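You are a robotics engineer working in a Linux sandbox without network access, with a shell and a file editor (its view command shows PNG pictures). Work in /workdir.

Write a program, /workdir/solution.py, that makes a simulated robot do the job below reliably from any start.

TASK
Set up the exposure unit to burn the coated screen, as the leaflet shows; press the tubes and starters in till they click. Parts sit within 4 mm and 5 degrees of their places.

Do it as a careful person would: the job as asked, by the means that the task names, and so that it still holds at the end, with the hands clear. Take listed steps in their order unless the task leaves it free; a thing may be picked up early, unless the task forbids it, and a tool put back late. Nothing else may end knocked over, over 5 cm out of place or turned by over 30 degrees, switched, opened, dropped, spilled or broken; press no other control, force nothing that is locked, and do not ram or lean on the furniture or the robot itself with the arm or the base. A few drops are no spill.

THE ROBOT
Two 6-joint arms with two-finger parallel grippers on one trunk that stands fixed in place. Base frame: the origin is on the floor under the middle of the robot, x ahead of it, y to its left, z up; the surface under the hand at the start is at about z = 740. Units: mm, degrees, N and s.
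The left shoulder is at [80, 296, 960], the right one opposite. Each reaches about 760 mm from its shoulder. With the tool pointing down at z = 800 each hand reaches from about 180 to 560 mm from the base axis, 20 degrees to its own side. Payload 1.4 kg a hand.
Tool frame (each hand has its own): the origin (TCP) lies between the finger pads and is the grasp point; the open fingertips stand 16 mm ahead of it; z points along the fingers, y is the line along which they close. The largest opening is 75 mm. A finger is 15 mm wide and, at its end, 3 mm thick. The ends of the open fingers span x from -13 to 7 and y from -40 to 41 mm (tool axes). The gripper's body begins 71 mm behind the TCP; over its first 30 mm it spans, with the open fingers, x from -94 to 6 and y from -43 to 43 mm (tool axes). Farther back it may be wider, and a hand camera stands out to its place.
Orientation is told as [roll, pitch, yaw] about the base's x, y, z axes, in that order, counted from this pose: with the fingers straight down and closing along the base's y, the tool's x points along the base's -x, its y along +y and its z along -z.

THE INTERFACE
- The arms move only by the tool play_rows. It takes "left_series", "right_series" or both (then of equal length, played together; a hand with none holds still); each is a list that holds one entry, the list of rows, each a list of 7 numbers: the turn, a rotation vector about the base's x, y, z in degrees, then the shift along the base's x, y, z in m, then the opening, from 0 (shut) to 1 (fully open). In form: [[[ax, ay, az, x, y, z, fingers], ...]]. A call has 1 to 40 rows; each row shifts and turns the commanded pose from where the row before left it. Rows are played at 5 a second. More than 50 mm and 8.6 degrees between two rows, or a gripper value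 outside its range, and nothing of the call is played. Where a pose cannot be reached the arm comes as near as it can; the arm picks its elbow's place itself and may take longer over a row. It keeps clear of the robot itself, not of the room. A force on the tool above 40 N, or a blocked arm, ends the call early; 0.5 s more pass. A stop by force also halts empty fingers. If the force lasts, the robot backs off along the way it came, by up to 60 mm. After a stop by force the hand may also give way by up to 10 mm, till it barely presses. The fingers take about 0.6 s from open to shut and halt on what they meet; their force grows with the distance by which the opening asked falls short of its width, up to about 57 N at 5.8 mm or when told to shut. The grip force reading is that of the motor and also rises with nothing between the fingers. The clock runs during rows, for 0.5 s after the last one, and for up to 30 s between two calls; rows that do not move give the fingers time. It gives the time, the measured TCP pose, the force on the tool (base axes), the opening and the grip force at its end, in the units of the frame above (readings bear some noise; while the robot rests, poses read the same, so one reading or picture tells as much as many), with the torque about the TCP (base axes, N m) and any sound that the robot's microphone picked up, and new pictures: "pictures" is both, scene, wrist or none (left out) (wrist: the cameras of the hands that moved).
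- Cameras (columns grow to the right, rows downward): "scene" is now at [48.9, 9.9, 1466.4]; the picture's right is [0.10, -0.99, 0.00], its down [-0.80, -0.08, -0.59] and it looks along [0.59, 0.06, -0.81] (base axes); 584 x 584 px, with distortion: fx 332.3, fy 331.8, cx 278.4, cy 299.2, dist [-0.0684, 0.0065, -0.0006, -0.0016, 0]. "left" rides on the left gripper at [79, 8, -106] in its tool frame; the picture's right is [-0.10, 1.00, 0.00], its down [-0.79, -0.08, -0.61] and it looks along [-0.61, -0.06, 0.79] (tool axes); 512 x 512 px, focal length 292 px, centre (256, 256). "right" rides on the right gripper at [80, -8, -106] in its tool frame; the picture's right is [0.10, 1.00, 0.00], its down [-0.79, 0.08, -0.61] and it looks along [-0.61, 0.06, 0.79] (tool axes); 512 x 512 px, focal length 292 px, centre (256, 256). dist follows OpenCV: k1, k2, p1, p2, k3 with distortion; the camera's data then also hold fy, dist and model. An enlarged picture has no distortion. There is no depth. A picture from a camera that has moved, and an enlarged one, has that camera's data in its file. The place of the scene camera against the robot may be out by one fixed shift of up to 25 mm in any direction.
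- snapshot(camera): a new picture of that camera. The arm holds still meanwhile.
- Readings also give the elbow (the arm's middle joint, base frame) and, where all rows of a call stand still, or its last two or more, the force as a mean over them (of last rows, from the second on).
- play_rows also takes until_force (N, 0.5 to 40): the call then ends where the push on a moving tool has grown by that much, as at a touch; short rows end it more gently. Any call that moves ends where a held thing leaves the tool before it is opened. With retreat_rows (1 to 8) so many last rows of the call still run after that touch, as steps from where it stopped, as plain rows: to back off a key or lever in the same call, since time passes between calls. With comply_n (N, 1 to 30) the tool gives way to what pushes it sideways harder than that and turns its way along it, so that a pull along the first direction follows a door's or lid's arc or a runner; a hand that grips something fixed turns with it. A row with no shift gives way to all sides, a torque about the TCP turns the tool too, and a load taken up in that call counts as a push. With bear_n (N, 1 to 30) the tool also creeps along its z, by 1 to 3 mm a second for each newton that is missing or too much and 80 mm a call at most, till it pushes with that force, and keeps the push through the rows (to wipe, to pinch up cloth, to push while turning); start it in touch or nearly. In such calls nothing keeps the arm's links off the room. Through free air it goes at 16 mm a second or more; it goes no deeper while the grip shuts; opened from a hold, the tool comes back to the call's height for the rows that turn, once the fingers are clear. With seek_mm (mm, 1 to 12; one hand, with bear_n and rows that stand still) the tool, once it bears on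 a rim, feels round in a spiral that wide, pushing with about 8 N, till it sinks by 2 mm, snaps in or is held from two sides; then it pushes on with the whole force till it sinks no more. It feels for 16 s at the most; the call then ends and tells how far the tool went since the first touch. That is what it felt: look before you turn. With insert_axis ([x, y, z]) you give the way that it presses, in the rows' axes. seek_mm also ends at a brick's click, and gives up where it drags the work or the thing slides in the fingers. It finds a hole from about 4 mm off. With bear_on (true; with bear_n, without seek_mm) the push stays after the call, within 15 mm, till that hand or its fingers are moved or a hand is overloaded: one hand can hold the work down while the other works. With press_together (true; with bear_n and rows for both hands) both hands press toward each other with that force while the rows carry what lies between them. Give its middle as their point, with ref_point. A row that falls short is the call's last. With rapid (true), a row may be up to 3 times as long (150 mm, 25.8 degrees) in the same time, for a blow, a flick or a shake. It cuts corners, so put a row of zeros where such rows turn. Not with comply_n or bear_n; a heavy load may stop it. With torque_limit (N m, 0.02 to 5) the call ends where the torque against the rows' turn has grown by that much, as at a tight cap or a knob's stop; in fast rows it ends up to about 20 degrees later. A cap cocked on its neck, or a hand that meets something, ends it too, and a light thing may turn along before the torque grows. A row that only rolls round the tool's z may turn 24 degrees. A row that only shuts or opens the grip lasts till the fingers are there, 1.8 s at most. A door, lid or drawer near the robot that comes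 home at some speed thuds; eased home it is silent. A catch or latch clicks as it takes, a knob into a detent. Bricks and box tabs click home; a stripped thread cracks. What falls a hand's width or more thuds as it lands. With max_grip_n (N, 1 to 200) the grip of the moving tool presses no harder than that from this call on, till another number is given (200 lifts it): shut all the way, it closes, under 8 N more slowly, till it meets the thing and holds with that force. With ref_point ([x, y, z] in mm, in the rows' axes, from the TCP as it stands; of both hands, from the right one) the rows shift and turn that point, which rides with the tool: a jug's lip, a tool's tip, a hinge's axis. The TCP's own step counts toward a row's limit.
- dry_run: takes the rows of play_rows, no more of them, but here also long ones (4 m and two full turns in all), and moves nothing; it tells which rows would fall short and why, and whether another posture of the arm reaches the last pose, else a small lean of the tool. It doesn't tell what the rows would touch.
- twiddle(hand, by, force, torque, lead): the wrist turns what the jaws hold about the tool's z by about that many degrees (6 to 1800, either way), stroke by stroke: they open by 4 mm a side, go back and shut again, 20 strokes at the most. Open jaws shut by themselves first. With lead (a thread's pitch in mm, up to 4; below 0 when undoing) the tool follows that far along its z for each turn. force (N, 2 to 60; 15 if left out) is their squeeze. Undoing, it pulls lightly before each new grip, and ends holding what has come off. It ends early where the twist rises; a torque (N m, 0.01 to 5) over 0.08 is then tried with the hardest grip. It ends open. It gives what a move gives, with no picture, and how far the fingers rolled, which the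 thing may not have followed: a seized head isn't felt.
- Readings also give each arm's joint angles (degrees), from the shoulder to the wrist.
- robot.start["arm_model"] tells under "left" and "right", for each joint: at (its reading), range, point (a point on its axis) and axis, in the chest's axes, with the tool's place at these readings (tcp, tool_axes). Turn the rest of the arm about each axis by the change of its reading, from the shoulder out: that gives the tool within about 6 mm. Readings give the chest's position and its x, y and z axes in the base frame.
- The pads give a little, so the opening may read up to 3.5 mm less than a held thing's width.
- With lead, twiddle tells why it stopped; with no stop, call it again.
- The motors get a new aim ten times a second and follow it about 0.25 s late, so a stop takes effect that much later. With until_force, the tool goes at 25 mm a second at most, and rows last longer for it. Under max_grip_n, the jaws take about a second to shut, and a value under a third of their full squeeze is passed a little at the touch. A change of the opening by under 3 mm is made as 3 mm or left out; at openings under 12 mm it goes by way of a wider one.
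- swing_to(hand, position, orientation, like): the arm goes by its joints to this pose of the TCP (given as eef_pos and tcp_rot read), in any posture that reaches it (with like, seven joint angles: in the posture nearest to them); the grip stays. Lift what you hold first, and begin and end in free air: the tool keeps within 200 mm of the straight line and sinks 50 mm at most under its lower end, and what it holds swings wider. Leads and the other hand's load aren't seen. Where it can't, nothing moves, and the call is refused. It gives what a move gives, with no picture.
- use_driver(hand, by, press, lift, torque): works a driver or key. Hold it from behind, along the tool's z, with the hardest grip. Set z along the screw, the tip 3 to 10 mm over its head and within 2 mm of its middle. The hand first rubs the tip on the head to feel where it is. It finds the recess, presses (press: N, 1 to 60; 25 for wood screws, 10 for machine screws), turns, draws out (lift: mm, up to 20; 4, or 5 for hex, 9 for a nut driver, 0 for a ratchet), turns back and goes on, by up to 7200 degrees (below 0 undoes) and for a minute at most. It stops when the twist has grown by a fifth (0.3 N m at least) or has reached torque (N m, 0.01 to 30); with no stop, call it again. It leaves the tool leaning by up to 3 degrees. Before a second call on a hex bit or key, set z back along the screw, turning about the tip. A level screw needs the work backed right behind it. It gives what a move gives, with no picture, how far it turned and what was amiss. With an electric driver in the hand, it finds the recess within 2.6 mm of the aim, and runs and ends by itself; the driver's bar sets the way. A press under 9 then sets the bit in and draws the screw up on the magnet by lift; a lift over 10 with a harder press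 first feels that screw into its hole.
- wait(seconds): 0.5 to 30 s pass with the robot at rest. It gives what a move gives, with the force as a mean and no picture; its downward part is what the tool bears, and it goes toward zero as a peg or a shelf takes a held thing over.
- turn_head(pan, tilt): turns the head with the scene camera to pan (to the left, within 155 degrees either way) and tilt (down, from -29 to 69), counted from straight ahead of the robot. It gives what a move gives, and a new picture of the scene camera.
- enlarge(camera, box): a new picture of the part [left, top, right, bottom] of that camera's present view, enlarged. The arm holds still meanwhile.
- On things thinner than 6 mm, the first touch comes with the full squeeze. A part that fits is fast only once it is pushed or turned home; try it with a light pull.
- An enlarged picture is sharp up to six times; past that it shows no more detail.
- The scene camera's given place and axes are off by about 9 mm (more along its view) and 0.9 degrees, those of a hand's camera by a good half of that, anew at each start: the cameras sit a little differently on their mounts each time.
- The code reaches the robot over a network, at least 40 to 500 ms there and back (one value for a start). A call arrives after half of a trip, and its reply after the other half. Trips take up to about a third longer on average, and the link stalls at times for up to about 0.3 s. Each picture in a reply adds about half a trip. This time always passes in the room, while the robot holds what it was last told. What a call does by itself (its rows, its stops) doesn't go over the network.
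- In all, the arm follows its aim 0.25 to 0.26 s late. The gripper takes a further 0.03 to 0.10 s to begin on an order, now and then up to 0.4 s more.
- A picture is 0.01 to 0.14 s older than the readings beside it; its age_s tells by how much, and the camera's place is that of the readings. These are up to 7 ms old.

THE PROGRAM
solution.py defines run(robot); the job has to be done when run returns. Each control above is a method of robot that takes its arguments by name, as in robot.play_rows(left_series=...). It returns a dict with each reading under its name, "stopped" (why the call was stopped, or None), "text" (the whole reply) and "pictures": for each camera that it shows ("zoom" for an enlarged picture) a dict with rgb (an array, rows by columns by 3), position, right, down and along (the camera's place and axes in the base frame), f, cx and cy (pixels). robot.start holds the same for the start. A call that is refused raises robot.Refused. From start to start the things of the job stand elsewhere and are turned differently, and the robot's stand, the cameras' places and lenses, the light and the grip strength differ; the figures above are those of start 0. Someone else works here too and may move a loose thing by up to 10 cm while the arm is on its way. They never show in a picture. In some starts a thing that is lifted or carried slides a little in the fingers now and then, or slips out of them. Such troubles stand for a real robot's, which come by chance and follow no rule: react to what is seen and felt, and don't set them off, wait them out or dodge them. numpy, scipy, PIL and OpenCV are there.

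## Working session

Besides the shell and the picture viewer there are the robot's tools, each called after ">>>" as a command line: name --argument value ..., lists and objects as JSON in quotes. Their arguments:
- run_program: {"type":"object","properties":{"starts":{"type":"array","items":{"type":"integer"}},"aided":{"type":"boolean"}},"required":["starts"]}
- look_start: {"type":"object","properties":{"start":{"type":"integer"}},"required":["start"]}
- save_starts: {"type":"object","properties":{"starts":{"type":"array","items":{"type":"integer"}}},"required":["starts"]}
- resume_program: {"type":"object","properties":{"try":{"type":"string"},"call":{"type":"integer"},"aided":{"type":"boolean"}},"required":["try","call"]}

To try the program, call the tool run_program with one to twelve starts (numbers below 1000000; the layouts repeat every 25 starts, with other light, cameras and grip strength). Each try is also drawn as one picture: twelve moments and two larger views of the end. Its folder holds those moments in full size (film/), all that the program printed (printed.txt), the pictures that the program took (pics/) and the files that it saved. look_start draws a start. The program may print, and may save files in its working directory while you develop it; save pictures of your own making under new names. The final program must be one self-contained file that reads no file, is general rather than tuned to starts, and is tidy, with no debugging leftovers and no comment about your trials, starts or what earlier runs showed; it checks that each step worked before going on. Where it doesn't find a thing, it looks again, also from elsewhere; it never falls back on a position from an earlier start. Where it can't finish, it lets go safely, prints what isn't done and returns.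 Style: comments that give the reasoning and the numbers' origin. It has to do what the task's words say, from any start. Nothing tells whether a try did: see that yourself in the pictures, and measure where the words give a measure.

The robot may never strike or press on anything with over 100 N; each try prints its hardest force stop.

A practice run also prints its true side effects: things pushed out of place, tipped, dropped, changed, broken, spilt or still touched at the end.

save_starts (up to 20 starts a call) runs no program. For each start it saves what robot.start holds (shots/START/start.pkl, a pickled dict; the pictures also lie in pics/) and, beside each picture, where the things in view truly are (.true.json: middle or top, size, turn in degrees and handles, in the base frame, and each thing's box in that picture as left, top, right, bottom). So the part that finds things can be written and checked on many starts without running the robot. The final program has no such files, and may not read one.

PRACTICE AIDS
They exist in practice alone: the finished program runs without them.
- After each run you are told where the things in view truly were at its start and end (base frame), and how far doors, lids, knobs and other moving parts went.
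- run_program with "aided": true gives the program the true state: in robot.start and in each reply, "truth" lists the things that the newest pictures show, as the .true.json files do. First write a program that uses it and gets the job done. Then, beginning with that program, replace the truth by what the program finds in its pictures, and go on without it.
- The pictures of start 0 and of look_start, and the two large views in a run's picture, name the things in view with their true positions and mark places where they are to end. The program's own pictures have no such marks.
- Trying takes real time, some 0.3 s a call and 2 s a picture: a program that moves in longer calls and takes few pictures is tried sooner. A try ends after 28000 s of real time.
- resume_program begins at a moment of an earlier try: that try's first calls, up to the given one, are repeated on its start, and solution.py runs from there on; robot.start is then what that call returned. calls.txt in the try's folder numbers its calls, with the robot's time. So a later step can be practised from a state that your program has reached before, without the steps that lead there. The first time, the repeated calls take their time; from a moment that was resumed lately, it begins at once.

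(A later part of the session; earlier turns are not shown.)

```bash
cd /workdir && cat src/70_world.py
```

```text
# ------------------------------------------------------------------------------------------------
# The world as the robot knows it, and the looks that keep it up to date.
# ------------------------------------------------------------------------------------------------

REGION = (200, 900, -720, 720)  # x and y of the table, as far as the arms reach and a little more
MAYBE = .4  # the least score of a fit in the very place where a thing is expected


def sure(model):
    """The score that chance does not reach. True fits get 0.6 to 0.95, but 0.5 for the case under its glass."""
    return .45 if model.radius > 120 else .55


def near_box(points, reach, low, high):
    """Which of the points (3, n) are within their reach of a box."""
    i = np.flatnonzero(points[2] - reach < high[2])
    for k in range(3):
        i = i[np.abs(points[k, i] - (low[k] + high[k]) / 2) < reach[i] + (high[k] - low[k]) / 2]
    return i


def clearance(points, room, bodies, limit=20):
    """The least distance, up to the limit, from each set of points (..., k, 3) to the table and the bodies."""
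    flat, room = np.ascontiguousarray(points.reshape(-1, 3).T), np.broadcast_to(room, points.shape[:-1]).ravel()
    free = np.minimum(flat[2] - TABLE, room + limit)
    low, high = flat.min(1, initial=1e4) - 70, flat.max(1, initial=-1e4) + 70
    for model, T in bodies:
        corners = apply(T, model.corners)
        if (corners.max(0) > low).all() and (corners.min(0) < high).all():
            near = near_box(flat, free.clip(0), corners.min(0), corners.max(0))
            local, nearest = T[:3, :3].T @ (flat[:, near] - T[:3, 3:]), free[near]
            for (planes, _, _), box in zip(model.solids if len(near) else (), model.boxes):
                i = near_box(local, nearest.clip(0), *box)
                nearest[i] = np.minimum(nearest[i], (planes[:, :3] @ local[:, i] + planes[:, 3:]).max(0))
            free[near] = nearest
    return (free - room).reshape(points.shape[:-1]).min(-1)


class World:
    def __init__(self, robot):
        self.belief = Belief()
        self.head = Head(robot, self.belief)
        self.arms = [Arm(robot, self.belief, name) for name in ('left', 'right')]
        self.case, self.leaflet = Thing(self.belief, CASE), Thing(self.belief, LEAFLET)
        self.boards = [Thing(self.belief, BOARD), Thing(self.belief, LAMP_BOARD)]
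        self.parts = [Thing(self.belief, kind) for kind, count in PARTS.items() for _ in range(count)]
        self.edge, self.random = REGION[0], np.random.default_rng(0)

    def things(self, *without):
        """All that has been found and not been lost since."""
        return [thing for thing in (self.case, self.leaflet, *self.boards, *self.parts) if thing.known() and thing not in without]

    def lost(self):
        return [thing for thing in (self.case, *self.parts) if thing.lost]

    def bodies(self, *without):
        """Models and poses of all that the hands must keep clear of.

        That includes what is too far out to be looked at: a wall may stand from 300 mm beyond the
        middle of the left board, and laundry lies beyond the right one and the parts around it.
        """
        bodies = [(thing.model, thing.pose()) for thing in self.things(*without)] + [(DECK, LEVEL)]
        if not self.boards[0].lost:
            left, right = (board.pose()[1, 3] for board in self.boards)
            right = min([right - 270] + [thing.pose()[1, 3] - 55 for thing in self.things() if not thing.carrier])
            bodies += [(WALL, shift(y=left + 300)), (LAUNDRY, shift(y=right))]
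        return bodies

    def around(self, eye, view, thing):
        """What may hide the thing or lie behind it, in the camera's frame. Boards are wood like the table."""
        to_camera = inv(eye.camera(view))
        bodies = [(other.model, other.pose()) for other in self.things(thing, *self.boards)]
        bodies += [(hand_model(round(arm.width)), arm.pose()) for arm in self.arms]
        return [(model, to_camera @ T) for model, T in bodies]

    def expect(self, eye, view, thing):
        return self.belief.expect(lambda x: inv(eye.correction(x) @ view.given) @ thing.pose(x))

    def learn(self, eye, view, thing, fit):
        """The filter trusts a fit only as far as the model is true (0.15 mm) and edges are sharp (half a pixel)."""
        M, slopes = self.expect(eye, view, thing)
        distance = norm(M[:3, 3])
        error = np.hypot(.15, .5 * distance / view.f)
        noise = spread([error] * 3, [np.degrees(1.5 * error / thing.model.radius)] * 3)
        noise[:3, :3] += np.outer(M[:3, 3], M[:3, 3]) * (error / thing.model.radius) ** 2
        measured = slopes, noise, fit.info, fit.pull + fit.info @ gap(fit.M, M)
        if self.belief.surprise(*measured) > 20:  # more than the robot's errors explain, so the thing has moved
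            if fit.score < sure(thing.model):
                return False
            thing.doubt(thing.freedom())
        self.belief.learn(*measured)
        return True

    def look(self, eye, *things):
        """Measure things in one picture, and tell for each whether it was seen.

        Only the last one may have moved. The others are what it goes into, and it often hides them
        so far that a wide search would slide them along the one edge that is left.
        """
        view = eye.picture(np.vstack([apply(thing.pose(), thing.model.corners) for thing in things]), 15)
        return [self.measure(eye, view, thing, thing is things[-1]) for thing in things]

    def measure(self, eye, view, thing, wide):
        """Fit a thing where it should be and, unless that is plainly right, where it may have got to."""
        M, slopes = self.expect(eye, view, thing)
        cov = 2 * slopes @ self.belief.P @ slopes.T + spread([.7] * 6)
        others = self.around(eye, view, thing)
        fit = locate(view, thing.model, M, cov, others)
        if wide and fit.score < .8:
            wider = locate(view, thing.model, M, cov + turned(thing.freedom(), eye.camera()[:3, :3].T), others)
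            if wider.score > max(fit.score + .03, sure(thing.model)):
                fit = wider
        if fit.score < (sure(thing.model) if np.trace(cov[:2, :2]) > 50 else MAYBE) or fit.count < 25:  # chance needs room
            return False
        return self.learn(eye, view, thing, fit)

    def calibrate_camera(self, arm):
        """Find where the hand's camera sits on the tool, from the fingertips in its picture."""
        view = arm.picture(apply(arm.pose(), block(-25, 7, -45, 45, -28, TIP)), 10)
        M, slopes = self.belief.expect(lambda x: inv(arm.correction(x) @ view.given) @ arm.pose(x))
        model = fingertips(round(arm.width, 1))
        fit = locate(view, model, M, 2 * slopes @ self.belief.P @ slopes.T)
        if fit.score > sure(model):
            self.belief.learn(slopes, spread(.3, .3, .5, .3, .3, .3), fit.info, fit.pull + fit.info @ gap(fit.M, M))

    def overview(self, pan, tilt):
        """An overhead view of the table, from the scene camera's picture and eight enlargements."""
        views = [self.head.face(pan, tilt)]
        xs, ys = np.linspace(*REGION[:2], 3), np.linspace(*REGION[2:], 5)
        for x, y in itertools.product(range(2), range(4)):
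            views.append(self.head.picture(block(*xs[x:x + 2], *ys[y:y + 2], TABLE, TABLE + 1), 15))
        return overhead(views, self.head.camera(), REGION)

    def survey(self, eye, top):
        """Search an overhead view for all that is not yet found or has been lost."""
        for effort in (1, 2):
            self.find(eye, top, CASE, effort)
        if self.case.lost:
            return
        if self.leaflet.lost and eye is self.head:
            M = white_leaflet(top, self.uncovered(eye, top), inv(eye.camera(top)) @ self.case.pose())
            if M is not None:
                self.pin(eye, top, self.leaflet, M)
        for kind in PARTS:
            if kind is TUBE and self.boards[0].lost:
                self.find_boards(eye, top)
            for effort in (1, 2, 3):
                self.find(eye, top, kind, effort)

    def laden_case(self):
        """The model of the case together with all that has been put in."""
        things = [self.case] + [part for part in self.parts if isinstance(part.carrier, Thing)]
        return Model([solid for thing in things for solid in placed(thing.model.source, inv(self.case.pose()) @ thing.pose())])

    def find(self, eye, top, kind, effort):
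        """Search for the lost things of one kind; those not found stay lost.

        Effort 1 is for things that lie level, on the table or 9 mm higher on a board; 2 for those that
        lean across a board's edge, small ones by 25 degrees; 3 for what has fallen into or on the case.
        """
        fixed, fallen = kind is CASE, effort == 3
        lost = [thing for thing in self.lost() if thing.kind is kind and (thing.lifted or not fallen)]
        if not lost:
            return
        model = self.laden_case() if fixed and self.case.base is not None else kind.model
        height, depth, lean = ((0, .1, .05) if fixed else (25 if kind.clicks else 70, 20, 20) if fallen
                               else (7, 5, 550 / model.radius))
        tilts = np.r_[[LEVEL], turn(Y, (-lean, lean)), turn(X, (-lean, lean))][:(1, 5 - 2 * kind.round, 5)[effort - 1]]
        rests = shift(z=TABLE + height) @ yawed(kind.rests, np.clip(1100 / model.radius, 4, 20), tilts)
        camera, possible = eye.camera(top), self.on_case if fallen else self.on_table
        candidates = (M for M in scan(top, camera, model, rests, [(BACKDROP, LEVEL)] * fallen) if possible(kind, camera, M))
        candidates = list(itertools.islice(candidates, 3 + 2 * len(lost) + 7 * fallen))
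        if kind in (CASE, GLASS):  # little tells their backs from their fronts
            candidates += [M @ HALF_TURN[1] for M in candidates[:2]]
        cov = effort * spread(5, 5, 10, lean / 3 + 1, lean / 3 + 1, 5)

        def fit_in(view, M):
            fit = locate(view, model, inv(view.given) @ top.given @ M, turned(cov, eye.camera(view)[:3, :3].T),
                         self.around(eye, view, None), 2 if effort == 1 else 8)
            whole = len(view.samples(model, fit.M, (), 5)[0]) + 1
            fit.score *= min(1, 2 * fit.count / whole)  # what is mostly hidden fits too easily
            return fit

        for fit, rest in sorted(((fit_in(top, M), camera @ M) for M in candidates), key=lambda entry: -entry[0].score):
            if not lost or fit.score < MAYBE or not possible(kind, eye.camera(top), fit.M):
                continue
            view = eye.picture(apply(eye.camera(top) @ fit.M, model.corners), 12)
            fit = fit_in(view, fit.M)
            if fit.score > (.72 if effort == 1 else sure(model)):  # a poorer fit may be that of a thing that leans
                thing = lost.pop()
                thing.put(nudge(rest, gap(eye.camera(view) @ fit.M, rest) * LEVEL_STEP),
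                          spread(100, 100, depth, lean / 2, lean / 2, 20))
                self.learn(eye, view, thing, fit)
                if not fixed:  # from afar, a small flaw of the model looks like a large change of distance
                    thing.doubt(spread(3, 3, 5, 2, 2, 1) * (1 + 3 * fallen))

    def on_table(self, kind, camera, M):
        """Whether a thing seen at M would be on the table, not in another's place and not on the leaflet."""
        T = camera @ M
        for other in self.things(self.leaflet, *self.boards):
            local = apply(inv(other.pose()) @ T, kind.core)
            if ((local > other.model.corners.min(0) - 10 * Z) & (local < other.model.corners.max(0))).all(1).any():
                return False
        rays = unit(apply(inv(camera), T[:3, 3] + block(-20, 20, -20, 20, 0, 0)))  # even its rim passes for a tube
        paper = [] if self.leaflet.lost else [(self.leaflet.model, inv(camera) @ self.leaflet.pose())]
        return T[0, 3] > self.edge - 10 and np.isinf(cast(paper, rays)[0]).all()

    def on_case(self, kind, camera, M):
        """Whether a thing seen at M would be at the case, and is not one of its kind that is known to be there."""
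        rays = unit(apply(M, kind.core))
        for other in self.things():
            if other.kind is kind and np.isfinite(cast([(kind.model, inv(camera) @ other.pose())], rays)[0]).mean() > .5:
                return False
        return (np.abs((inv(self.case.pose()) @ camera @ M)[:2, 3]) < np.add((114, 90), kind.model.radius)).all()

    def uncovered(self, eye, top):
        """A map of an overhead view: 0 where known things are, and 1 elsewhere."""
        free = np.ones(top.rgb.shape[:2], np.uint8)
        for thing in self.things():
            pixels = top.pixel(apply(inv(eye.camera(top)) @ thing.pose(), thing.model.corners))
            cv2.fillConvexPoly(free, cv2.convexHull(np.int32(pixels)), 0)
        return free

    def find_boards(self, eye, top):
        """Find the boards, and from them the table's edge, which is 215 mm before their middles."""
        for board, M in zip(self.boards, grained_boards(top, self.uncovered(eye, top))):
            fit = locate(top, board.model, M, spread(6, 6, 3, .3, .3, 1.5), self.around(eye, top, board), 6)
            self.pin(eye, top, board, fit.M)
        self.edge = np.mean([board.pose()[0, 3] for board in self.boards]) - 215

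    def pin(self, eye, top, thing, M):
        """Put a roughly modelled thing on the table by its direction and yaw alone.

        That tells nothing about the camera, but lets the thing move along when the camera is corrected.
        """
        T, ray = eye.camera(top) @ M, unit(M[:3, 3])
        thing.put(shift(*T[:2, 3], TABLE) @ turn(Z, heading(T[:3, 0])), spread(300, 300, .1, .05, .05, 30))
        info = block_diag(np.eye(3) - np.outer(ray, ray), spread(0, 0, 1))
        expected, slopes = self.expect(eye, top, thing)
        self.belief.learn(slopes, spread(3, 3, 3, 1, 1, 1), info, info @ gap(M, expected))
```

```bash
cd /workdir && cat src/80_planning.py
```

```text
# ------------------------------------------------------------------------------------------------
# Planning: which arm takes a thing by which grip, where it is put down on the way to be gripped
# anew, and how high the hand travels.
# ------------------------------------------------------------------------------------------------

HOVER = 50  # mm between a grip or a seat and the place from which the hand looks and closes in
LIFT = 22  # mm that a thing is lifted straight up before it is carried, and held over its guides
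GAPE, CROOKED_GAPE = 10, 61  # how much wider than a thing the fingers open for it
RAKE = 40  # mm at most that a thing beyond all grips is drawn nearer at a time
REGRIP = 4  # the cost of putting a thing down on the way; a plain, easy move costs about 2
LENS = np.array([79, 0, -106])  # where a hand's camera is on the tool
FAIR = 3  # a seat that costs more needs the arm well stretched and the hand leaning by some 30 degrees


def backed(T, distance):
    """The tool drawn back between its own axis and the vertical, in the plane of its pads."""
    x, z = T[..., :3, 0], T[..., :3, 2]
    return pose(p=distance * unit(unit(x * x[..., 2:] + z * z[..., 2:]) - z)) @ T


def strain(arm, T):
    """The cost of poses near a joint's stop or the arm's full stretch; infinite beyond them."""
    angles, spare = arm.angles_for(T)
    margin = np.minimum(angles - LOWEST, HIGHEST - angles).min(-1)
    margin = np.minimum(margin, 75 + arm.side * angles[..., 0])  # farther across it would meet the other arm
    rear = T[..., :3, :] @ (105, 0, -119, 1)  # the corner of the hand's camera, which must keep off the robot's stand
    free = (margin > 2) & (spare > 7) & ((rear[..., 0] > 178) | (rear[..., 2] > 908))
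    return np.where(free, 2 * np.exp(-margin.clip(0) / 6) + 8 * np.exp(-spare.clip(0) / 12), np.inf)


def grip_costs(arms, kind, P, bodies, seat=False, crooked=None):
    """The cost [arm, grip] of holding a thing at P, and which of its like turns gives that cost.

    Without bodies only level ground is minded, which is much quicker. `crooked` turns the grips.
    At a seat, the hand's camera should look from above, for it cannot judge distance as finely.
    """
    tools = P @ kind.alike @ (kind.grips if crooked is None else crooked @ kind.grips)[:, None]
    lean = angle_between(tools[..., :3, 2], -Z)
    g, s = np.nonzero(lean < 66)
    T = tools[g, s]
    cost = (1 + seat) * np.array([strain(arm, T) for arm in arms]) + (lean[g, s] / 40) ** 2 + kind.costs[g] / 2
    cost += seat * (angle_between(T[:, :3, :3] @ LENS, Z) / 72) ** 12
    if kind.round and bodies and not seat:  # a wall of the case may hide so small a thing altogether
        cost += 5 * (clearance(apply(T, np.outer(np.linspace(.15, .8, 9), LENS)), 0, bodies, 1) < 0)
    ground = apply(P, kind.model.corners)[:, 2].min()
    for width in np.unique(kind.widths):
        i = np.flatnonzero(np.isfinite(cost).any(0) & (kind.widths[g] == width))
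        apart, shut = hand_points(width + (GAPE if crooked is None else CROOKED_GAPE)), hand_points(width)
        free = (T[i, 2, :3] @ apart[0].T + T[i, 2, 3:] - apart[1]).min(1) - ground
        for (points, room), near in () if bodies is None else ((apart, bodies + [(kind.model, P)]), (shut, bodies)):
            clear = free > -2
            free[clear] = np.minimum(free[clear], clearance(apply(T[i[clear]], points), room, near, 4.5))
        # The soft arm can brush past something by 2 mm, but only if there is no other way.
        cost[:, i] += np.where(free > .5, 4 * np.exp(-free.clip(0, 4.5) / 2), np.where(free > -2, 20 - 2 * free, np.inf))
    for arm, row in zip(arms, cost):
        i = np.isfinite(row)
        row[i] += .3 * (strain(arm, backed(T[i], HOVER)) + strain(arm, shift(z=LIFT + seat * kind.entry) @ T[i]))
    table = np.full((len(arms), *lean.shape), np.inf, np.float32)
    table[:, g, s] = cost
    return table.min(2), table.argmin(2)


def swivel(grip, degrees):
    """A turn of a thing about the upright line through the fingertips of a grip."""
    tips = pose(p=grip[..., :3, 3] + TIP * grip[..., :3, 2])
    return tips @ turn(Z, degrees) @ inv(tips)


def crooked_costs(arms, P, bodies, costs):
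    """Better grips of the film at P, and their turns.

    Its bar often lies far off and across the arm, where the hand cannot lean along it to reach.
    But the film is so light that fingers which come down crooked swing it round as they close.
    They meet the bar up to 25 mm to either side, so near its ends one of them would slip off, and
    if they lean far or stay high, their edges are ramps that ride over it. So they may when the
    sheet meets something as it swings, but even then they turn it some of the way.
    """
    twists, sheet = np.zeros(costs.shape), FILM.filling[FILM.filling[:, 2] == 0] + 5 * Z
    (aside, _, height), lean = np.abs(apply(FILM.grips, [TIP * Z])[:, 0].T), angle_between(FILM.grips[:, :3, 2], -Z)
    for twist in (-50, -35, -20, 20, 35, 50):
        cost = grip_costs(arms, FILM, P, bodies, crooked=swivel(FILM.grips, twist))[0] + 1 + abs(twist) / 25
        cost[:, (aside > 30) | (height > 7) | (lean + abs(twist) > 92)] = np.inf
        for g in np.flatnonzero((cost < costs).any(0)):
            swept = apply(P @ swivel(FILM.grips[g], np.linspace(0, twist, 9)[1:]), sheet)
            cost[:, g] += 15 * (clearance(swept, 0, bodies, 5).min() < 3)
        twists[cost < costs] = twist
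        costs = np.minimum(cost, costs)
    return costs, twists


class Ground:
    """A map, at 2 mm a cell, of how far each place on the table is from what lies there."""

    def __init__(self, world, thing):
        def distance(things):
            free = np.ones((500, 750), np.uint8)
            for corners in things:
                cv2.fillConvexPoly(free, cv2.convexHull(np.stack(self.cell(corners)[::-1], -1)), 0)
            return 2 * (cv2.distanceTransform(free, cv2.DIST_L2, 5) - cv2.distanceTransform(1 - free, cv2.DIST_L2, 5))

        self.edge = world.edge
        self.boards = distance(apply(board.pose(), board.model.corners) for board in world.boards)
        cradles = [apply(board.pose(), points) for board in world.boards for *_, points in board.model.solids[1:]]
        self.free = distance([apply(T, model.corners) for model, T in world.bodies(thing, *world.boards)]
                             + cradles + [block(0, world.edge + 5, -750, 750, 0, 0)])

    @staticmethod
    def cell(points):
        return np.int32(np.clip(points[..., 0] / 2, 0, 499)), np.int32(np.clip(points[..., 1] / 2 + 375, 0, 749))

    def spots(self, kind, rests):
        """Poses in which a thing would lie level and clear of others: well on a board, or off both."""
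        grid = np.stack(np.meshgrid(np.arange(240, 701, 20), np.arange(-560, 561, 20), TABLE), -1).reshape(-1, 3)
        inside = -self.boards[self.cell(grid)]
        poses = pose(p=grid + np.outer(inside > 0, 9 * Z))[:, None] @ rests
        cells = self.cell(apply(poses, kind.filling))
        level = (inside[:, None] > 35) | (self.boards[cells].min(-1) > 18)
        safe = grid[:, :1] > self.edge + 70 * kind.round  # it may roll a little
        return poses[level & safe & (self.free[cells].min(-1) > 20)]


class Leg:
    """One move of a thing. hold and approach are the tool's pose on it, after and before the fingers close."""

    def __init__(self, arm, thing, grip, hold, twist, target, last, cost):
        self.arm, self.thing, self.grip, self.hold, self.width = arm, thing, grip, hold, thing.kind.widths[grip]
        self.approach, self.opening = swivel(hold, twist) @ hold, self.width + (CROOKED_GAPE if twist else GAPE)
        self.target, self.last, self.cost = target, last, cost
        # To put a round thing on the table its grip is known well enough, and seen end on it would be misjudged.
        self.delicate = last or not thing.kind.round
        self.origin, self.returns = None, 0  # where the thing was taken from, and the tries to put it back there
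        self.unladen = None  # the arm's lag before it took the load


def settled(world, thing):
    """The pose of a thing, raised if it was measured as lying a little in the table or a board."""
    boards = [(board.model, board.pose()) for board in world.boards]
    return shift(z=-clearance(apply(thing.pose(), thing.model.corners), 0, boards, 0)) @ thing.pose()


def plan(world, thing, goal):
    """The first leg of the cheapest way to the goal, by way of up to two places on the table."""
    kind, bodies = thing.kind, world.bodies(thing)

    def weigh(P, bodies):
        return [table.ravel() for table in grip_costs(world.arms, kind, P, bodies, P is goal)]

    places = [settled(world, thing), goal]
    costs, turns = (list(column) for column in zip(*(weigh(P, bodies) for P in places)))
    twists = np.zeros(len(costs[0]))
    if kind is FILM:
        costs[0], twists = (table.ravel() for table in crooked_costs(world.arms, places[0], bodies, costs[0].reshape(2, -1)))
    for grip in thing.tried:  # what has failed is not simply done again, nor what is within 12 mm and 30 degrees of it
        unlike = norm(gap(kind.grips, kind.grips[grip]) / np.repeat((12, 30), 3), axis=1)
        costs[0] = costs[0] + np.tile(3 * np.exp(-unlike ** 2), 2)
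    route, total = [], (costs[0] + costs[1]).min()
    if total > REGRIP + 3 and np.isfinite(costs[0]).any() and np.isfinite(costs[1]).any():
        ground = Ground(world, thing)
        for rest in kind.rests:
            for P in world.random.permutation(ground.spots(kind, yawed([rest], 30)))[:240 // len(kind.rests)]:
                for column, entry in zip((places, costs, turns), (P, *weigh(P, None))):
                    column.append(entry)
        costs, checked = np.array(costs, np.float32), {0, 1}
        legs = np.array([(costs + row).min(1) for row in costs]) + REGRIP * (1 - np.eye(len(costs)))
        while True:  # check the places on the best route against all bodies, until it has no unchecked ones
            totals = legs[0][:, None] + np.where(np.eye(len(legs)), 0, legs) + legs[1] - REGRIP
            totals[:2], totals[:, :2] = np.inf, np.inf
            stops = np.unravel_index(totals.argmin(), totals.shape)
            if totals[stops] >= total:
                break
            if checked.issuperset(stops):
                route, total = stops, totals[stops]
                break
            for k in set(stops) - checked:
                checked.add(k)
                costs[k], turns[k] = weigh(places[k], bodies)
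                legs[k] = legs[:, k] = (costs + costs[k]).min(1) + REGRIP
    if not np.isfinite(total):
        return None
    stop = route[0] if len(route) else 1
    best = (costs[0] + costs[stop]).argmin()
    arm, grip = divmod(best, len(kind.grips))
    before, after = (kind.alike[turns[k][best]] for k in (0, stop))
    return Leg(world.arms[arm], thing, grip, before @ kind.grips[grip], twists[best],
               places[stop] @ after @ inv(before), stop == 1, total)


def plan_rake(world, thing):
    """An arm, a pose on a far thing in which its shut fingers can bear on that, and their way to draw it nearer; or None.

    Leaning out flat side down, they get some 60 mm farther than any grip. Their backs have little
    hold, so they are best set behind something higher, or else well out on a level top.
    """
    P, (points, room) = shift(z=50) @ settled(world, thing), hand_points(0)  # raised, to tell it from the table
    arm = min(world.arms, key=lambda arm: norm(P[:3, 3] - shoulder(arm.side)))
    spots = apply(P, [(-38, 56, 0), (38, 56, 0)] if thing.kind is FILM else [(0, 0, 0)])
    spot = spots[norm(spots - shoulder(arm.side), axis=1).argmin()]  # drawn by its nearer end, a bar turns along the arm
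    reach = (spot - shoulder(arm.side)) * (1, 1, 0)
    out, axis = unit(reach), P[:3, 2] * (1, 1, 0) * thing.kind.round
    if abs(axis @ out) > .6:  # along its axis a round thing does not roll out from under the fingers
        out = unit(axis * (axis @ out))
    ground = Ground(world, thing)  # it is to stop 18 mm short of other things, for the film needs that room to swing
    length = np.clip(RAKE - 18 + ground.free[ground.cell(apply(P, thing.kind.filling) - RAKE * out)].min(), RAKE / 2, RAKE)
    tips = pose(p=spot + 60 * Z + np.outer(np.arange(-thing.model.radius - 24, thing.model.radius + 24, 2), out))
    leans = turn(Z, heading(out) + np.array([-20, 0, 20]))[:, None] @ turn(Y, (-25, -35, -45, -55, -62))
    T = tips[:, None] @ (leans.reshape(-1, 1, 4, 4) @ DOWN @ turn(Z, (-90, 90)) @ shift(z=-TIP)).reshape(-1, 4, 4)
    for _ in range(20):  # down until they touch
        T[..., 2, 3] -= clearance(apply(T, points), 0, [(thing.model, P)])
    heights = sliding_window_view(apply(T, [TIP * Z])[..., 0, 2], 15, 0)  # from 24 mm nearer to 4 mm farther
    T, rises = shift(z=-50) @ T[12:-2], heights - heights[..., 12:13]
    cost = strain(arm, T) + (angle_between(T[..., :3, 2], -Z) / 40) ** 2
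    cost += (rises[..., 8] < 2) * (2 + (rises[..., :12] < -1).sum(-1) / 2)
    cost[(rises[..., 8] < -1) | (heights[..., -1] < TABLE + 30)] = np.inf
    for way in (0, length / 2, length):
        cost[clearance(apply(T, points) - way * out, room, world.bodies(thing)) < -.5] = np.inf
    if norm(reach) < 550 or np.isinf(cost).all():  # nearer than that, it is not the distance that is amiss
        return None
    return arm, inv(thing.pose()) @ T.reshape(-1, 4, 4)[cost.argmin()], np.r_[-length * out, 0, 0, 0]


def seats(C):
    """The kind and pose of each part in the finished unit, with the case at C."""
    poses = {CASE: C}
    for kind, below, local in STEPS:
        poses[kind] = poses[below] @ local
        yield kind, poses[kind]


def hardest_seat(world, C, limit=np.inf):
    """The cost of the hardest seat with the case at C; it gives up as soon as that is over the limit."""
    bodies, worst = world.bodies(world.case, *world.parts) + [(CASE.model, C)], 0
    for kind, P in seats(C):
        if worst < limit:
            worst = max(worst, grip_costs(world.arms, kind, P, bodies, True)[0].min())
        bodies.append((kind.model, P))
    return worst


def rehearse(world, C):
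    """The cost of each part's way with the case at C. Round ones always find room to be gripped anew."""
    world, costs = copy.copy(world), []
    world.case, world.parts = world.case.imagined(C), [part for part in world.parts if not part.lost]
    waiting = list(world.parts)
    for kind, P in seats(C):
        for part in [part for part in waiting if part.kind is kind][:1]:
            if kind.round:
                costs.append(grip_costs(world.arms, kind, settled(world, part), world.bodies(part))[0].min())
            else:
                costs.append(leg.cost if (leg := plan(world, part, P)) else np.inf)
            waiting.remove(part)
            world.parts[world.parts.index(part)] = part.imagined(P)
    return np.minimum(costs, 200)


def plan_drag(world):
    """A drag of the case that makes the job easier by more than it costs, or None."""
    C, ground, bodies = world.case.pose(), Ground(world, world.case), world.bodies(world.case)
    hardest, ways = hardest_seat(world, C), rehearse(world, C)
    if hardest < FAIR and (ways < 30).all():
        return None
    best, leg, first = hardest + ways.sum() / 10 - 1, None, grip_costs(world.arms, CASE, C, bodies)[0]
    for yaw in (0, -12, 12, -25, 25):  # for each turn the place with the easiest seats, at 1 for 200 mm of way
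        least, choice = 20, None
        for x, y in itertools.product(range(-20, 181, 20), (0, -20, 20, -40, 40)):
            step = np.array([-x, y, 0, 0, 0, yaw])
            cells = ground.cell(apply(nudge(C, np.linspace(0, step, 8)), CASE.filling))
            room = np.minimum(ground.free[cells], ground.boards[cells]).min(1)
            if step.any() and room[1:].min() > min(room[0] - 3, 12):
                target, effort = nudge(C, step), norm(step * (1, 2, 1, 1, 1, 2)) / 200
                cost = effort + hardest_seat(world, target, least - effort)
                if cost < least and (grips := first + grip_costs(world.arms, CASE, target, bodies)[0]).min() < 20:
                    least, choice = cost, (target, *np.unravel_index(grips.argmin(), grips.shape))
        if choice and (total := least + rehearse(world, choice[0]).sum() / 10) < best:
            target, arm, grip = choice
            best, leg = total, Leg(world.arms[arm], world.case, grip, CASE.grips[grip], 0, target, True, least)
    return leg


def travel(world, arm, angles):
    """Move an arm by its joints, raised on the way as far as is needed to keep 20 mm off everything."""
    if arm.astray:
        arm.unwind()
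    points, room = hand_points(round(arm.opening if arm.held is None else arm.width))
    if arm.held is not None:
        load = apply(inv(arm.pose()) @ arm.held.pose(), arm.held.kind.filling)
        points, room = np.r_[points, load], np.r_[room, .02 * norm(load, axis=1)]
    bodies, paths = world.bodies(arm.held), []
    for rise in (0, 4, 8, 13, 20, 30, 45):  # degrees of the upper arm, some 8 mm each; the wrist keeps the hand's pitch
        # Leaning back farther than when parked, it would bring the wrist over the shoulder, where the arm locks.
        raised = [end + np.clip(end[1] - arm.parked[1], 0, rise) * np.array([0, -1, 0, 1, 0, 0]) for end in (arm.angles, angles)]
        corners = np.array([arm.angles, *np.clip(raised, LOWEST + 2, HIGHEST - 2), angles])
        path = np.vstack([np.linspace(a, b, int((np.abs(b - a) / (3, 3, 3, 5, 5, 7)).max()) + 2)[1:]
                          for a, b in zip(corners, corners[1:]) if (a != b).any()] + [angles])
        free = clearance(apply(arm.pose(angles=np.r_[[arm.angles], path]), points), room, bodies)
        paths.append((min(free[1:].min() - min(free[0], free[-1]) + 1, 0), -rise, path))
        if paths[-1][0] == 0:
            break
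    arm.follow(max(paths, key=lambda entry: entry[:2])[2])


def outlooks(world, arms, point, distance):
    """Arms and tool poses that have a point that far ahead: the easiest, and the easiest from another side."""
    T = (shift(*point) @ turn(Z, np.arange(0, 360, 20))[:, None] @ turn(Y, np.arange(-60, 61, 15)) @ DOWN
         @ shift(z=-distance)).reshape(-1, 4, 4)
    T, (points, room) = np.r_[T, T @ shift(z=-80)], hand_points(75)
    cost = np.array([strain(arm, T) for arm in arms]) + (angle_between(T[:, :3, 2], -Z) / 40) ** 2
    cost[:, len(T) // 2:] += 12  # from farther back only where the arm does not get near enough
    cost[:, clearance(apply(T, points), room, world.bodies(), 40) < 30] = np.inf
    found = []
    while len(found) < 2 and np.isfinite(cost).any():
        arm, k = np.unravel_index(cost.argmin(), cost.shape)
        found.append((arms[arm], T[k]))
        cost[:, angle_between(T[:, :3, 1], T[k, :3, 1]) < 70] += 5
    return found
```

```bash
cd /workdir && cat src/90_job.py
```

```text
# ------------------------------------------------------------------------------------------------
# The job.
# ------------------------------------------------------------------------------------------------

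class Job:
    def __init__(self, robot):
        self.world = World(robot)
        self.pan = robot.start['head pan, tilt'][0]  # the head starts out facing the work
        self.troubles = Trouble, robot.Refused, np.linalg.LinAlgError
        self.seated = []  # the things that are in place, in the order of the steps
        self.chosen = None  # the thing that is on its way there
        self.drags = 0
        self.leg = None  # from the moment a hand sets out for a thing until it has let go again

    def park(self, *arms):
        for arm in arms:
            if np.abs(arm.parked - arm.angles).max() > 10:
                travel(self.world, arm, arm.parked)

    def go(self, arm, T):
        self.park(*(other for other in self.world.arms if other is not arm))
        travel(self.world, arm, arm.angles_for(T)[0])

    def watch(self, arms, thing, *more):
        """Look at a thing from close by, and then from another side; tells each time whether it was seen."""
        middle = apply(thing.pose(), [thing.model.middle])[0]
        for arm, T in outlooks(self.world, arms, middle, 60 + thing.model.radius / 2):
            arm.open(75)
            self.go(arm, T)
            yield self.world.look(arm, *more, thing)[-1]

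    def inspect(self, thing):
        thing.lost = thing.lost or not any(self.watch(self.world.arms, thing))

    def review(self):
        """A part that jams may lift or shift what lies under it. Such steps count as undone."""
        while self.seated and not self.seated[-1].clicked and not any(self.watch(self.world.arms, self.seated[-1])):
            top = self.seated.pop()
            top.carrier, top.lost = None, True

    def overviews(self):
        """Overhead views: by the head at three angles, and then by the hands over the case and all the table."""
        world = self.world
        for pan, tilt in ((0, 58), (18, 64), (-18, 52)):
            self.park(*world.arms)
            yield world.head, world.overview(self.pan + pan, tilt)
        if not world.boards[0].lost:
            spots = [(world.case.pose()[:2, 3], 2)]
            spots += [((world.edge + x, y), 1) for x in (330, 130) for y in (0, -250, 250, -450, 450)]
            for spot, sides in spots:
                for arm, T in outlooks(world, world.arms, (*spot, TABLE), 190)[:sides]:
                    arm.open(75)
                    self.go(arm, T)
                    region = np.repeat(spot, 2) + (-170, 170, -170, 170)
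                    yield arm, overhead([arm.picture(block(*region, TABLE, TABLE + 1))], arm.camera(), region)

    def search(self):
        """Find all that is lost, and make sure of each find from close by."""
        world, views = self.world, self.overviews()
        while (lost := world.lost()) and (view := next(views, None)):
            world.survey(*view)
            if world.case in lost and not world.case.lost:  # it is large and crisp, and so shows the arms' errors best
                world.case.lost = not any([seen for arm in world.arms for seen in self.watch([arm], world.case)])
            for thing in sorted(set(lost) & set(world.things(world.case)), key=lambda thing: -thing.pose()[1, 3]):
                self.inspect(thing)
        if world.case.lost:
            raise Trouble('the case cannot be found')

    def grip(self, leg):
        """Close the fingers on a thing. Gives False if it no longer lies as the leg was planned for."""
        world, arm, thing, planned = self.world, leg.arm, leg.thing, leg.thing.pose()
        self.leg = leg
        arm.open(leg.opening)
        self.go(arm, backed(planned @ leg.approach, HOVER))
        for distances in ((22,), (12, 5, 0)):
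            if not world.look(arm, thing)[0]:
                raise Trouble(f'the {thing.kind.name} is not where it was')
            if displacement(thing.kind, thing.pose(), planned) > 5:
                self.let_go()
                return False
            for distance in distances:  # short steps, each of which makes up for the last one's miss
                arm.move(backed(thing.pose() @ leg.approach, distance))
        for _ in range(2):  # friction may hold the hand up, and at their very tips the fingers have no hold
            if gap(arm.pose(), thing.pose() @ leg.approach)[2] > 1:
                arm.move(thing.pose() @ leg.approach)
        arm.shut(thing.kind.squeeze)
        if not -4.5 < arm.width - leg.width < 2:
            raise Trouble(f'the fingers missed the {thing.kind.name}')
        return True

    def lift(self):
        leg, arm, thing = self.leg, self.leg.arm, self.leg.thing
        leg.origin, leg.unladen = (arm.pose(), apply(thing.pose(), thing.model.corners)[:, 2].min()), arm.lag
        thing.put(thing.pose() @ leg.approach @ inv(leg.hold), spread(1.5, 1.5, 1.5, 2, 2, 2), arm)
        arm.held, thing.lifted = thing, True
        for height in (LIFT, LIFT + 10):  # the first move shows how far the arm sags under the load
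            arm.move(shift(z=height) @ leg.origin[0])
        if leg.delicate:
            self.world.look(arm, thing)

    def let_go(self, T=None):
        """Open the fingers and draw back. A held thing is left at T."""
        arm = self.leg.arm
        if arm.held:
            arm.held.put(T, spread(2, 2, 2, 2, 2, 2))
        arm.held, start = None, arm.pose()
        arm.open(arm.opening or max(arm.width, self.leg.width) + GAPE)
        self.leg = None
        for distance in (20, HOVER):
            arm.move(backed(start, distance), free=distance > 20)

    def lower(self, support):
        """Bring the held thing down on its target, which may be a seat on a support."""
        world, leg, arm, thing, kind = self.world, self.leg, self.leg.arm, self.leg.thing, self.leg.thing.kind
        supports, entry = ([*dict.fromkeys((world.case, support))], kind.entry) if support else ([], 0)
        local = inv(support.pose()) @ leg.target if support else None

        def target(height=0):
            return shift(z=height) @ (support.pose() @ local if support else leg.target)

        def goal(height):
            return target(height) @ inv(thing.pose()) @ arm.pose()

        self.go(arm, goal(entry + LIFT))
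        for _ in range(3):
            seen = world.look(arm, *supports, thing)[:-1] if leg.delicate else []
            arm.move(goal(entry + 13))
            if support and not any(seen + world.look(arm, *supports, thing)[:-1]):
                raise Trouble(f'the place for the {kind.name} cannot be seen')
            points, room = hand_points(round(arm.width))
            if clearance(apply(goal(0), points), room, world.bodies(thing)) < -3 or strain(arm, goal(0)) == np.inf:
                raise Trouble(f'the {kind.name} has slid too far in the fingers')
            # Friction holds the arm back by some 3 mm either way, so it is lined up on the way down only.
            for height in entry + np.array([9, 5.5, 2.5]):
                arm.move(goal(height))
                if displacement(kind, thing.pose(), target(), (1, 1, 0)) < 1.3:
                    break
            for height in np.linspace(entry, -3, int(entry / 5) + 2):
                arm.move(goal(height), 10, free=False)
                if gap(arm.pose(), goal(height))[2] > 7:
                    break
            if support:
                self.feel(goal(0))
            if not support or self.press(goal(0)):
                arm.lag = leg.unladen  # else the arm would spring away as it opens
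                arm.move(shift(z=-1) @ arm.pose(), 10, free=False)
                return self.let_go(target())
            arm.move(goal(entry + LIFT))
        raise Trouble(f'the {kind.name} does not go in')

    def feel(self, T):
        """While the hand is held up above T, bear lightly on the thing and rub in widening circles, turning to and fro.

        The soft arm slides only what rubs very little, and friction takes up 3 mm of each circle.
        They end on opposite sides, so what the ends miss on average is how far the hand has crept.
        """
        arm, thing, lead = self.leg.arm, self.leg.thing, np.zeros(6)
        middle = apply(inv(arm.pose()) @ thing.pose(), [thing.model.middle])[0]
        circle = [np.array([np.cos(a), np.sin(a), 0, 0, 0, .5 * (not thing.kind.round)]) for a in np.radians(range(0, 360, 45))]
        for radius in (2, -2, 4, -4, 5, -5, 6, -6, 8, -8):
            miss = gap(T, arm.pose())
            if -miss[2] < thing.kind.home - 1 or thing.clicked:
                break
            lead += .4 * miss * LEVEL_STEP
            force = 1.3 if -miss[2] > thing.kind.entry - 3 else 2.5
            arm.send([arm.bearing(nudge(shift(z=-miss[2]) @ T, lead + radius * point), force, middle) for point in circle], 20)

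    def press(self, T):
        """Tell whether the held thing is home; one that clicks is pressed harder and harder until it does."""
        arm, thing = self.leg.arm, self.leg.thing
        if not thing.kind.clicks:
            miss = gap(T, arm.pose())
            return -miss[2] < thing.kind.home and norm(miss[:2]) < 6
        for force in (6, 9, 12, 16, 20, 24, 28, 32, 36):  # the robot would stop at 40 N
            if thing.clicked or force > 6 and gap(arm.pose(), T)[2] > 4:
                break
            with contextlib.suppress(Blocked):
                arm.push(T, force)
        with contextlib.suppress(Blocked):
            arm.push(T, 0)
        return thing.clicked

    def carry(self, leg, support):
        """Make one leg. Tells whether the thing has been heard or seen to be in its seat on the support."""
        world, arm, thing = self.world, leg.arm, leg.thing
        local = inv(support.pose()) @ leg.target
        if not self.grip(leg):
            return False
        self.lift()
        self.lower(support if leg.last else None)
        if not leg.last:
            if not world.look(arm, thing)[0]:
                self.inspect(thing)
            return False
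        if thing.clicked:
            return True
        supports, seen = [*dict.fromkeys((world.case, support))], False
        for sight in itertools.chain([world.look(arm, *supports, thing)[-1]], self.watch(world.arms, thing, *supports)):
            seen |= sight
            if sight and displacement(thing.kind, thing.pose(), support.pose() @ local) < 4:
                return True
        thing.lost = not seen
        raise Trouble(f'the {thing.kind.name} does not lie in its place')

    def slide(self, arm, way, force=0):
        """Slide something, bearing on it with that force. Each short step leans harder by what the last one fell short."""
        start, lead = arm.pose(), np.zeros(6)
        for part in np.minimum(1, np.arange(stride(way) / 8 + 4) * 8 / stride(way)):
            arm.send([arm.bearing(nudge(start, part * way + lead), force)], 8)
            lead += part * way - gap(arm.pose(), start) * LEVEL_STEP
        arm.move(arm.pose(), 8, free=False)

    def drag(self, leg):
        """Move the case by its wall."""
        arm, case = leg.arm, leg.thing
        if self.grip(leg):
            start, before = arm.pose(), case.pose()
            self.slide(arm, gap(leg.target @ inv(before) @ start, start) * LEVEL_STEP)
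            case.put(nudge(before, gap(arm.pose() @ inv(start) @ before, before) * LEVEL_STEP), spread(8, 8, .1, .05, .05, 5))
            self.let_go()
            self.inspect(case)

    def rake(self, thing):
        """Draw a thing nearer that no grip can bring to its place."""
        found = plan_rake(self.world, thing)
        if not found:  # it may have been misjudged, or be gone from there
            thing.doubt(thing.freedom())
            thing.lost = not any(list(self.watch(self.world.arms, thing)))
            raise Trouble(f'the {thing.kind.name} cannot be brought to its place')
        arm, touch, way = found
        arm.open(0)
        self.go(arm, shift(z=40) @ thing.pose() @ touch)
        for heights in ((20,), (12, 5, 0)):
            if not self.world.look(arm, thing)[0]:
                self.inspect(thing)
                raise Trouble(f'the {thing.kind.name} is not where it was')
            for height in heights:
                arm.move(shift(z=height) @ thing.pose() @ touch, free=height > 0)
        self.slide(arm, way, 3)
        arm.move(shift(z=40) @ arm.pose())
        thing.put(nudge(thing.pose(), .7 * way), spread(12, 12, 1, 1, 1, 12))
        self.inspect(thing)

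    def empty_hand(self):
        """End a leg that went wrong. What is still loose in the fingers goes back to where it was taken from."""
        arm, thing = self.leg.arm, self.leg.thing
        arm.send([arm.aim(arm.angles)], rest=3)
        if arm.held and not thing.clicked and self.leg.returns < 2:
            self.leg.returns += 1
            T, ground = self.leg.origin
            lowest = apply(T @ inv(arm.pose()) @ thing.pose(), thing.model.corners)[:, 2].min()
            T = shift(z=max(ground - lowest, 0)) @ T
            arm.move(shift(z=thing.kind.entry + LIFT) @ arm.pose(), free=False)
            self.go(arm, shift(z=LIFT) @ T)
            for height in (10, 4, -2):
                arm.move(shift(z=height) @ T, free=height > 5)
        self.let_go(thing.pose())

    def attempt(self, action, *arguments):
        """Repeat an action until it is done, setting things right after each trouble."""
        failures, suspects = 0, []
        for _ in range(20):
            try:
                if self.leg:
                    suspects = [self.leg.thing, self.world.case]
                    self.empty_hand()
                while suspects:
                    self.inspect(suspects.pop())
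                    if not suspects:
                        self.review()
                if action(*arguments, failures):
                    return
            except self.troubles as trouble:
                print('Trying again:', trouble)
                failures += 1
                if failures == 8:
                    break
        raise Trouble('it went wrong too often')

    def prepare(self, failures):
        """Find everything, and bring the case within easy reach."""
        self.search()
        leg = plan_drag(self.world) if failures < 3 and self.drags < 3 else None
        if leg:
            self.drags += 1
            self.drag(leg)
        return not leg

    def advance(self, failures):
        """Make one more leg toward the next step; tells whether that has completed it."""
        world, (kind, below, local) = self.world, STEPS[len(self.seated)]
        support = next(thing for thing in (world.case, *self.seated) if thing.kind is below)
        if not (self.chosen and self.chosen.clicked):
            self.search()
            if any(thing.lifted for thing in world.lost()):  # it may lie just where the next one is to go
                raise Trouble(f'the {kind.name} that was in the hand cannot be found')
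            things = [thing for thing in world.things(*self.seated) if thing.kind is kind]
            if not things:
                raise Trouble(f'no {kind.name} can be found')
            legs = []
            for group in ([thing for thing in things if thing.lifted], things):  # first what may lie in the others' way
                legs = legs or [leg for thing in group if (leg := plan(world, thing, support.pose() @ local))]
            if not legs:
                self.rake(things[failures % len(things)])
                return False
            leg = min(legs, key=lambda leg: leg.cost)
            self.chosen = leg.thing
            leg.thing.tried.append(leg.grip)
            seated = self.carry(leg, support)
            leg.thing.tried.clear()
            if not seated:
                return False
        self.chosen.put(support.pose() @ local, spread(1, 1, .2, .2, .2, .6), support)
        self.seated.append(self.chosen)
        self.chosen = None
        return True

    def work(self):
        for arm in self.world.arms:
            self.world.calibrate_camera(arm)
        self.attempt(self.prepare)
        while len(self.seated) < len(STEPS):
            self.attempt(self.advance)

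    def rest(self, failures):
        self.park(*self.world.arms)
        return True


def run(robot):
    job = Job(robot)
    for action in (job.work, lambda: job.attempt(job.rest)):
        try:
            action()
        except job.troubles as trouble:
            print('Giving up:', trouble)
    left = [kind.name for kind, _, _ in STEPS[len(job.seated):]]
    print('Not put in: ' + ', '.join(left) if left else 'The exposure unit is set up.')
```

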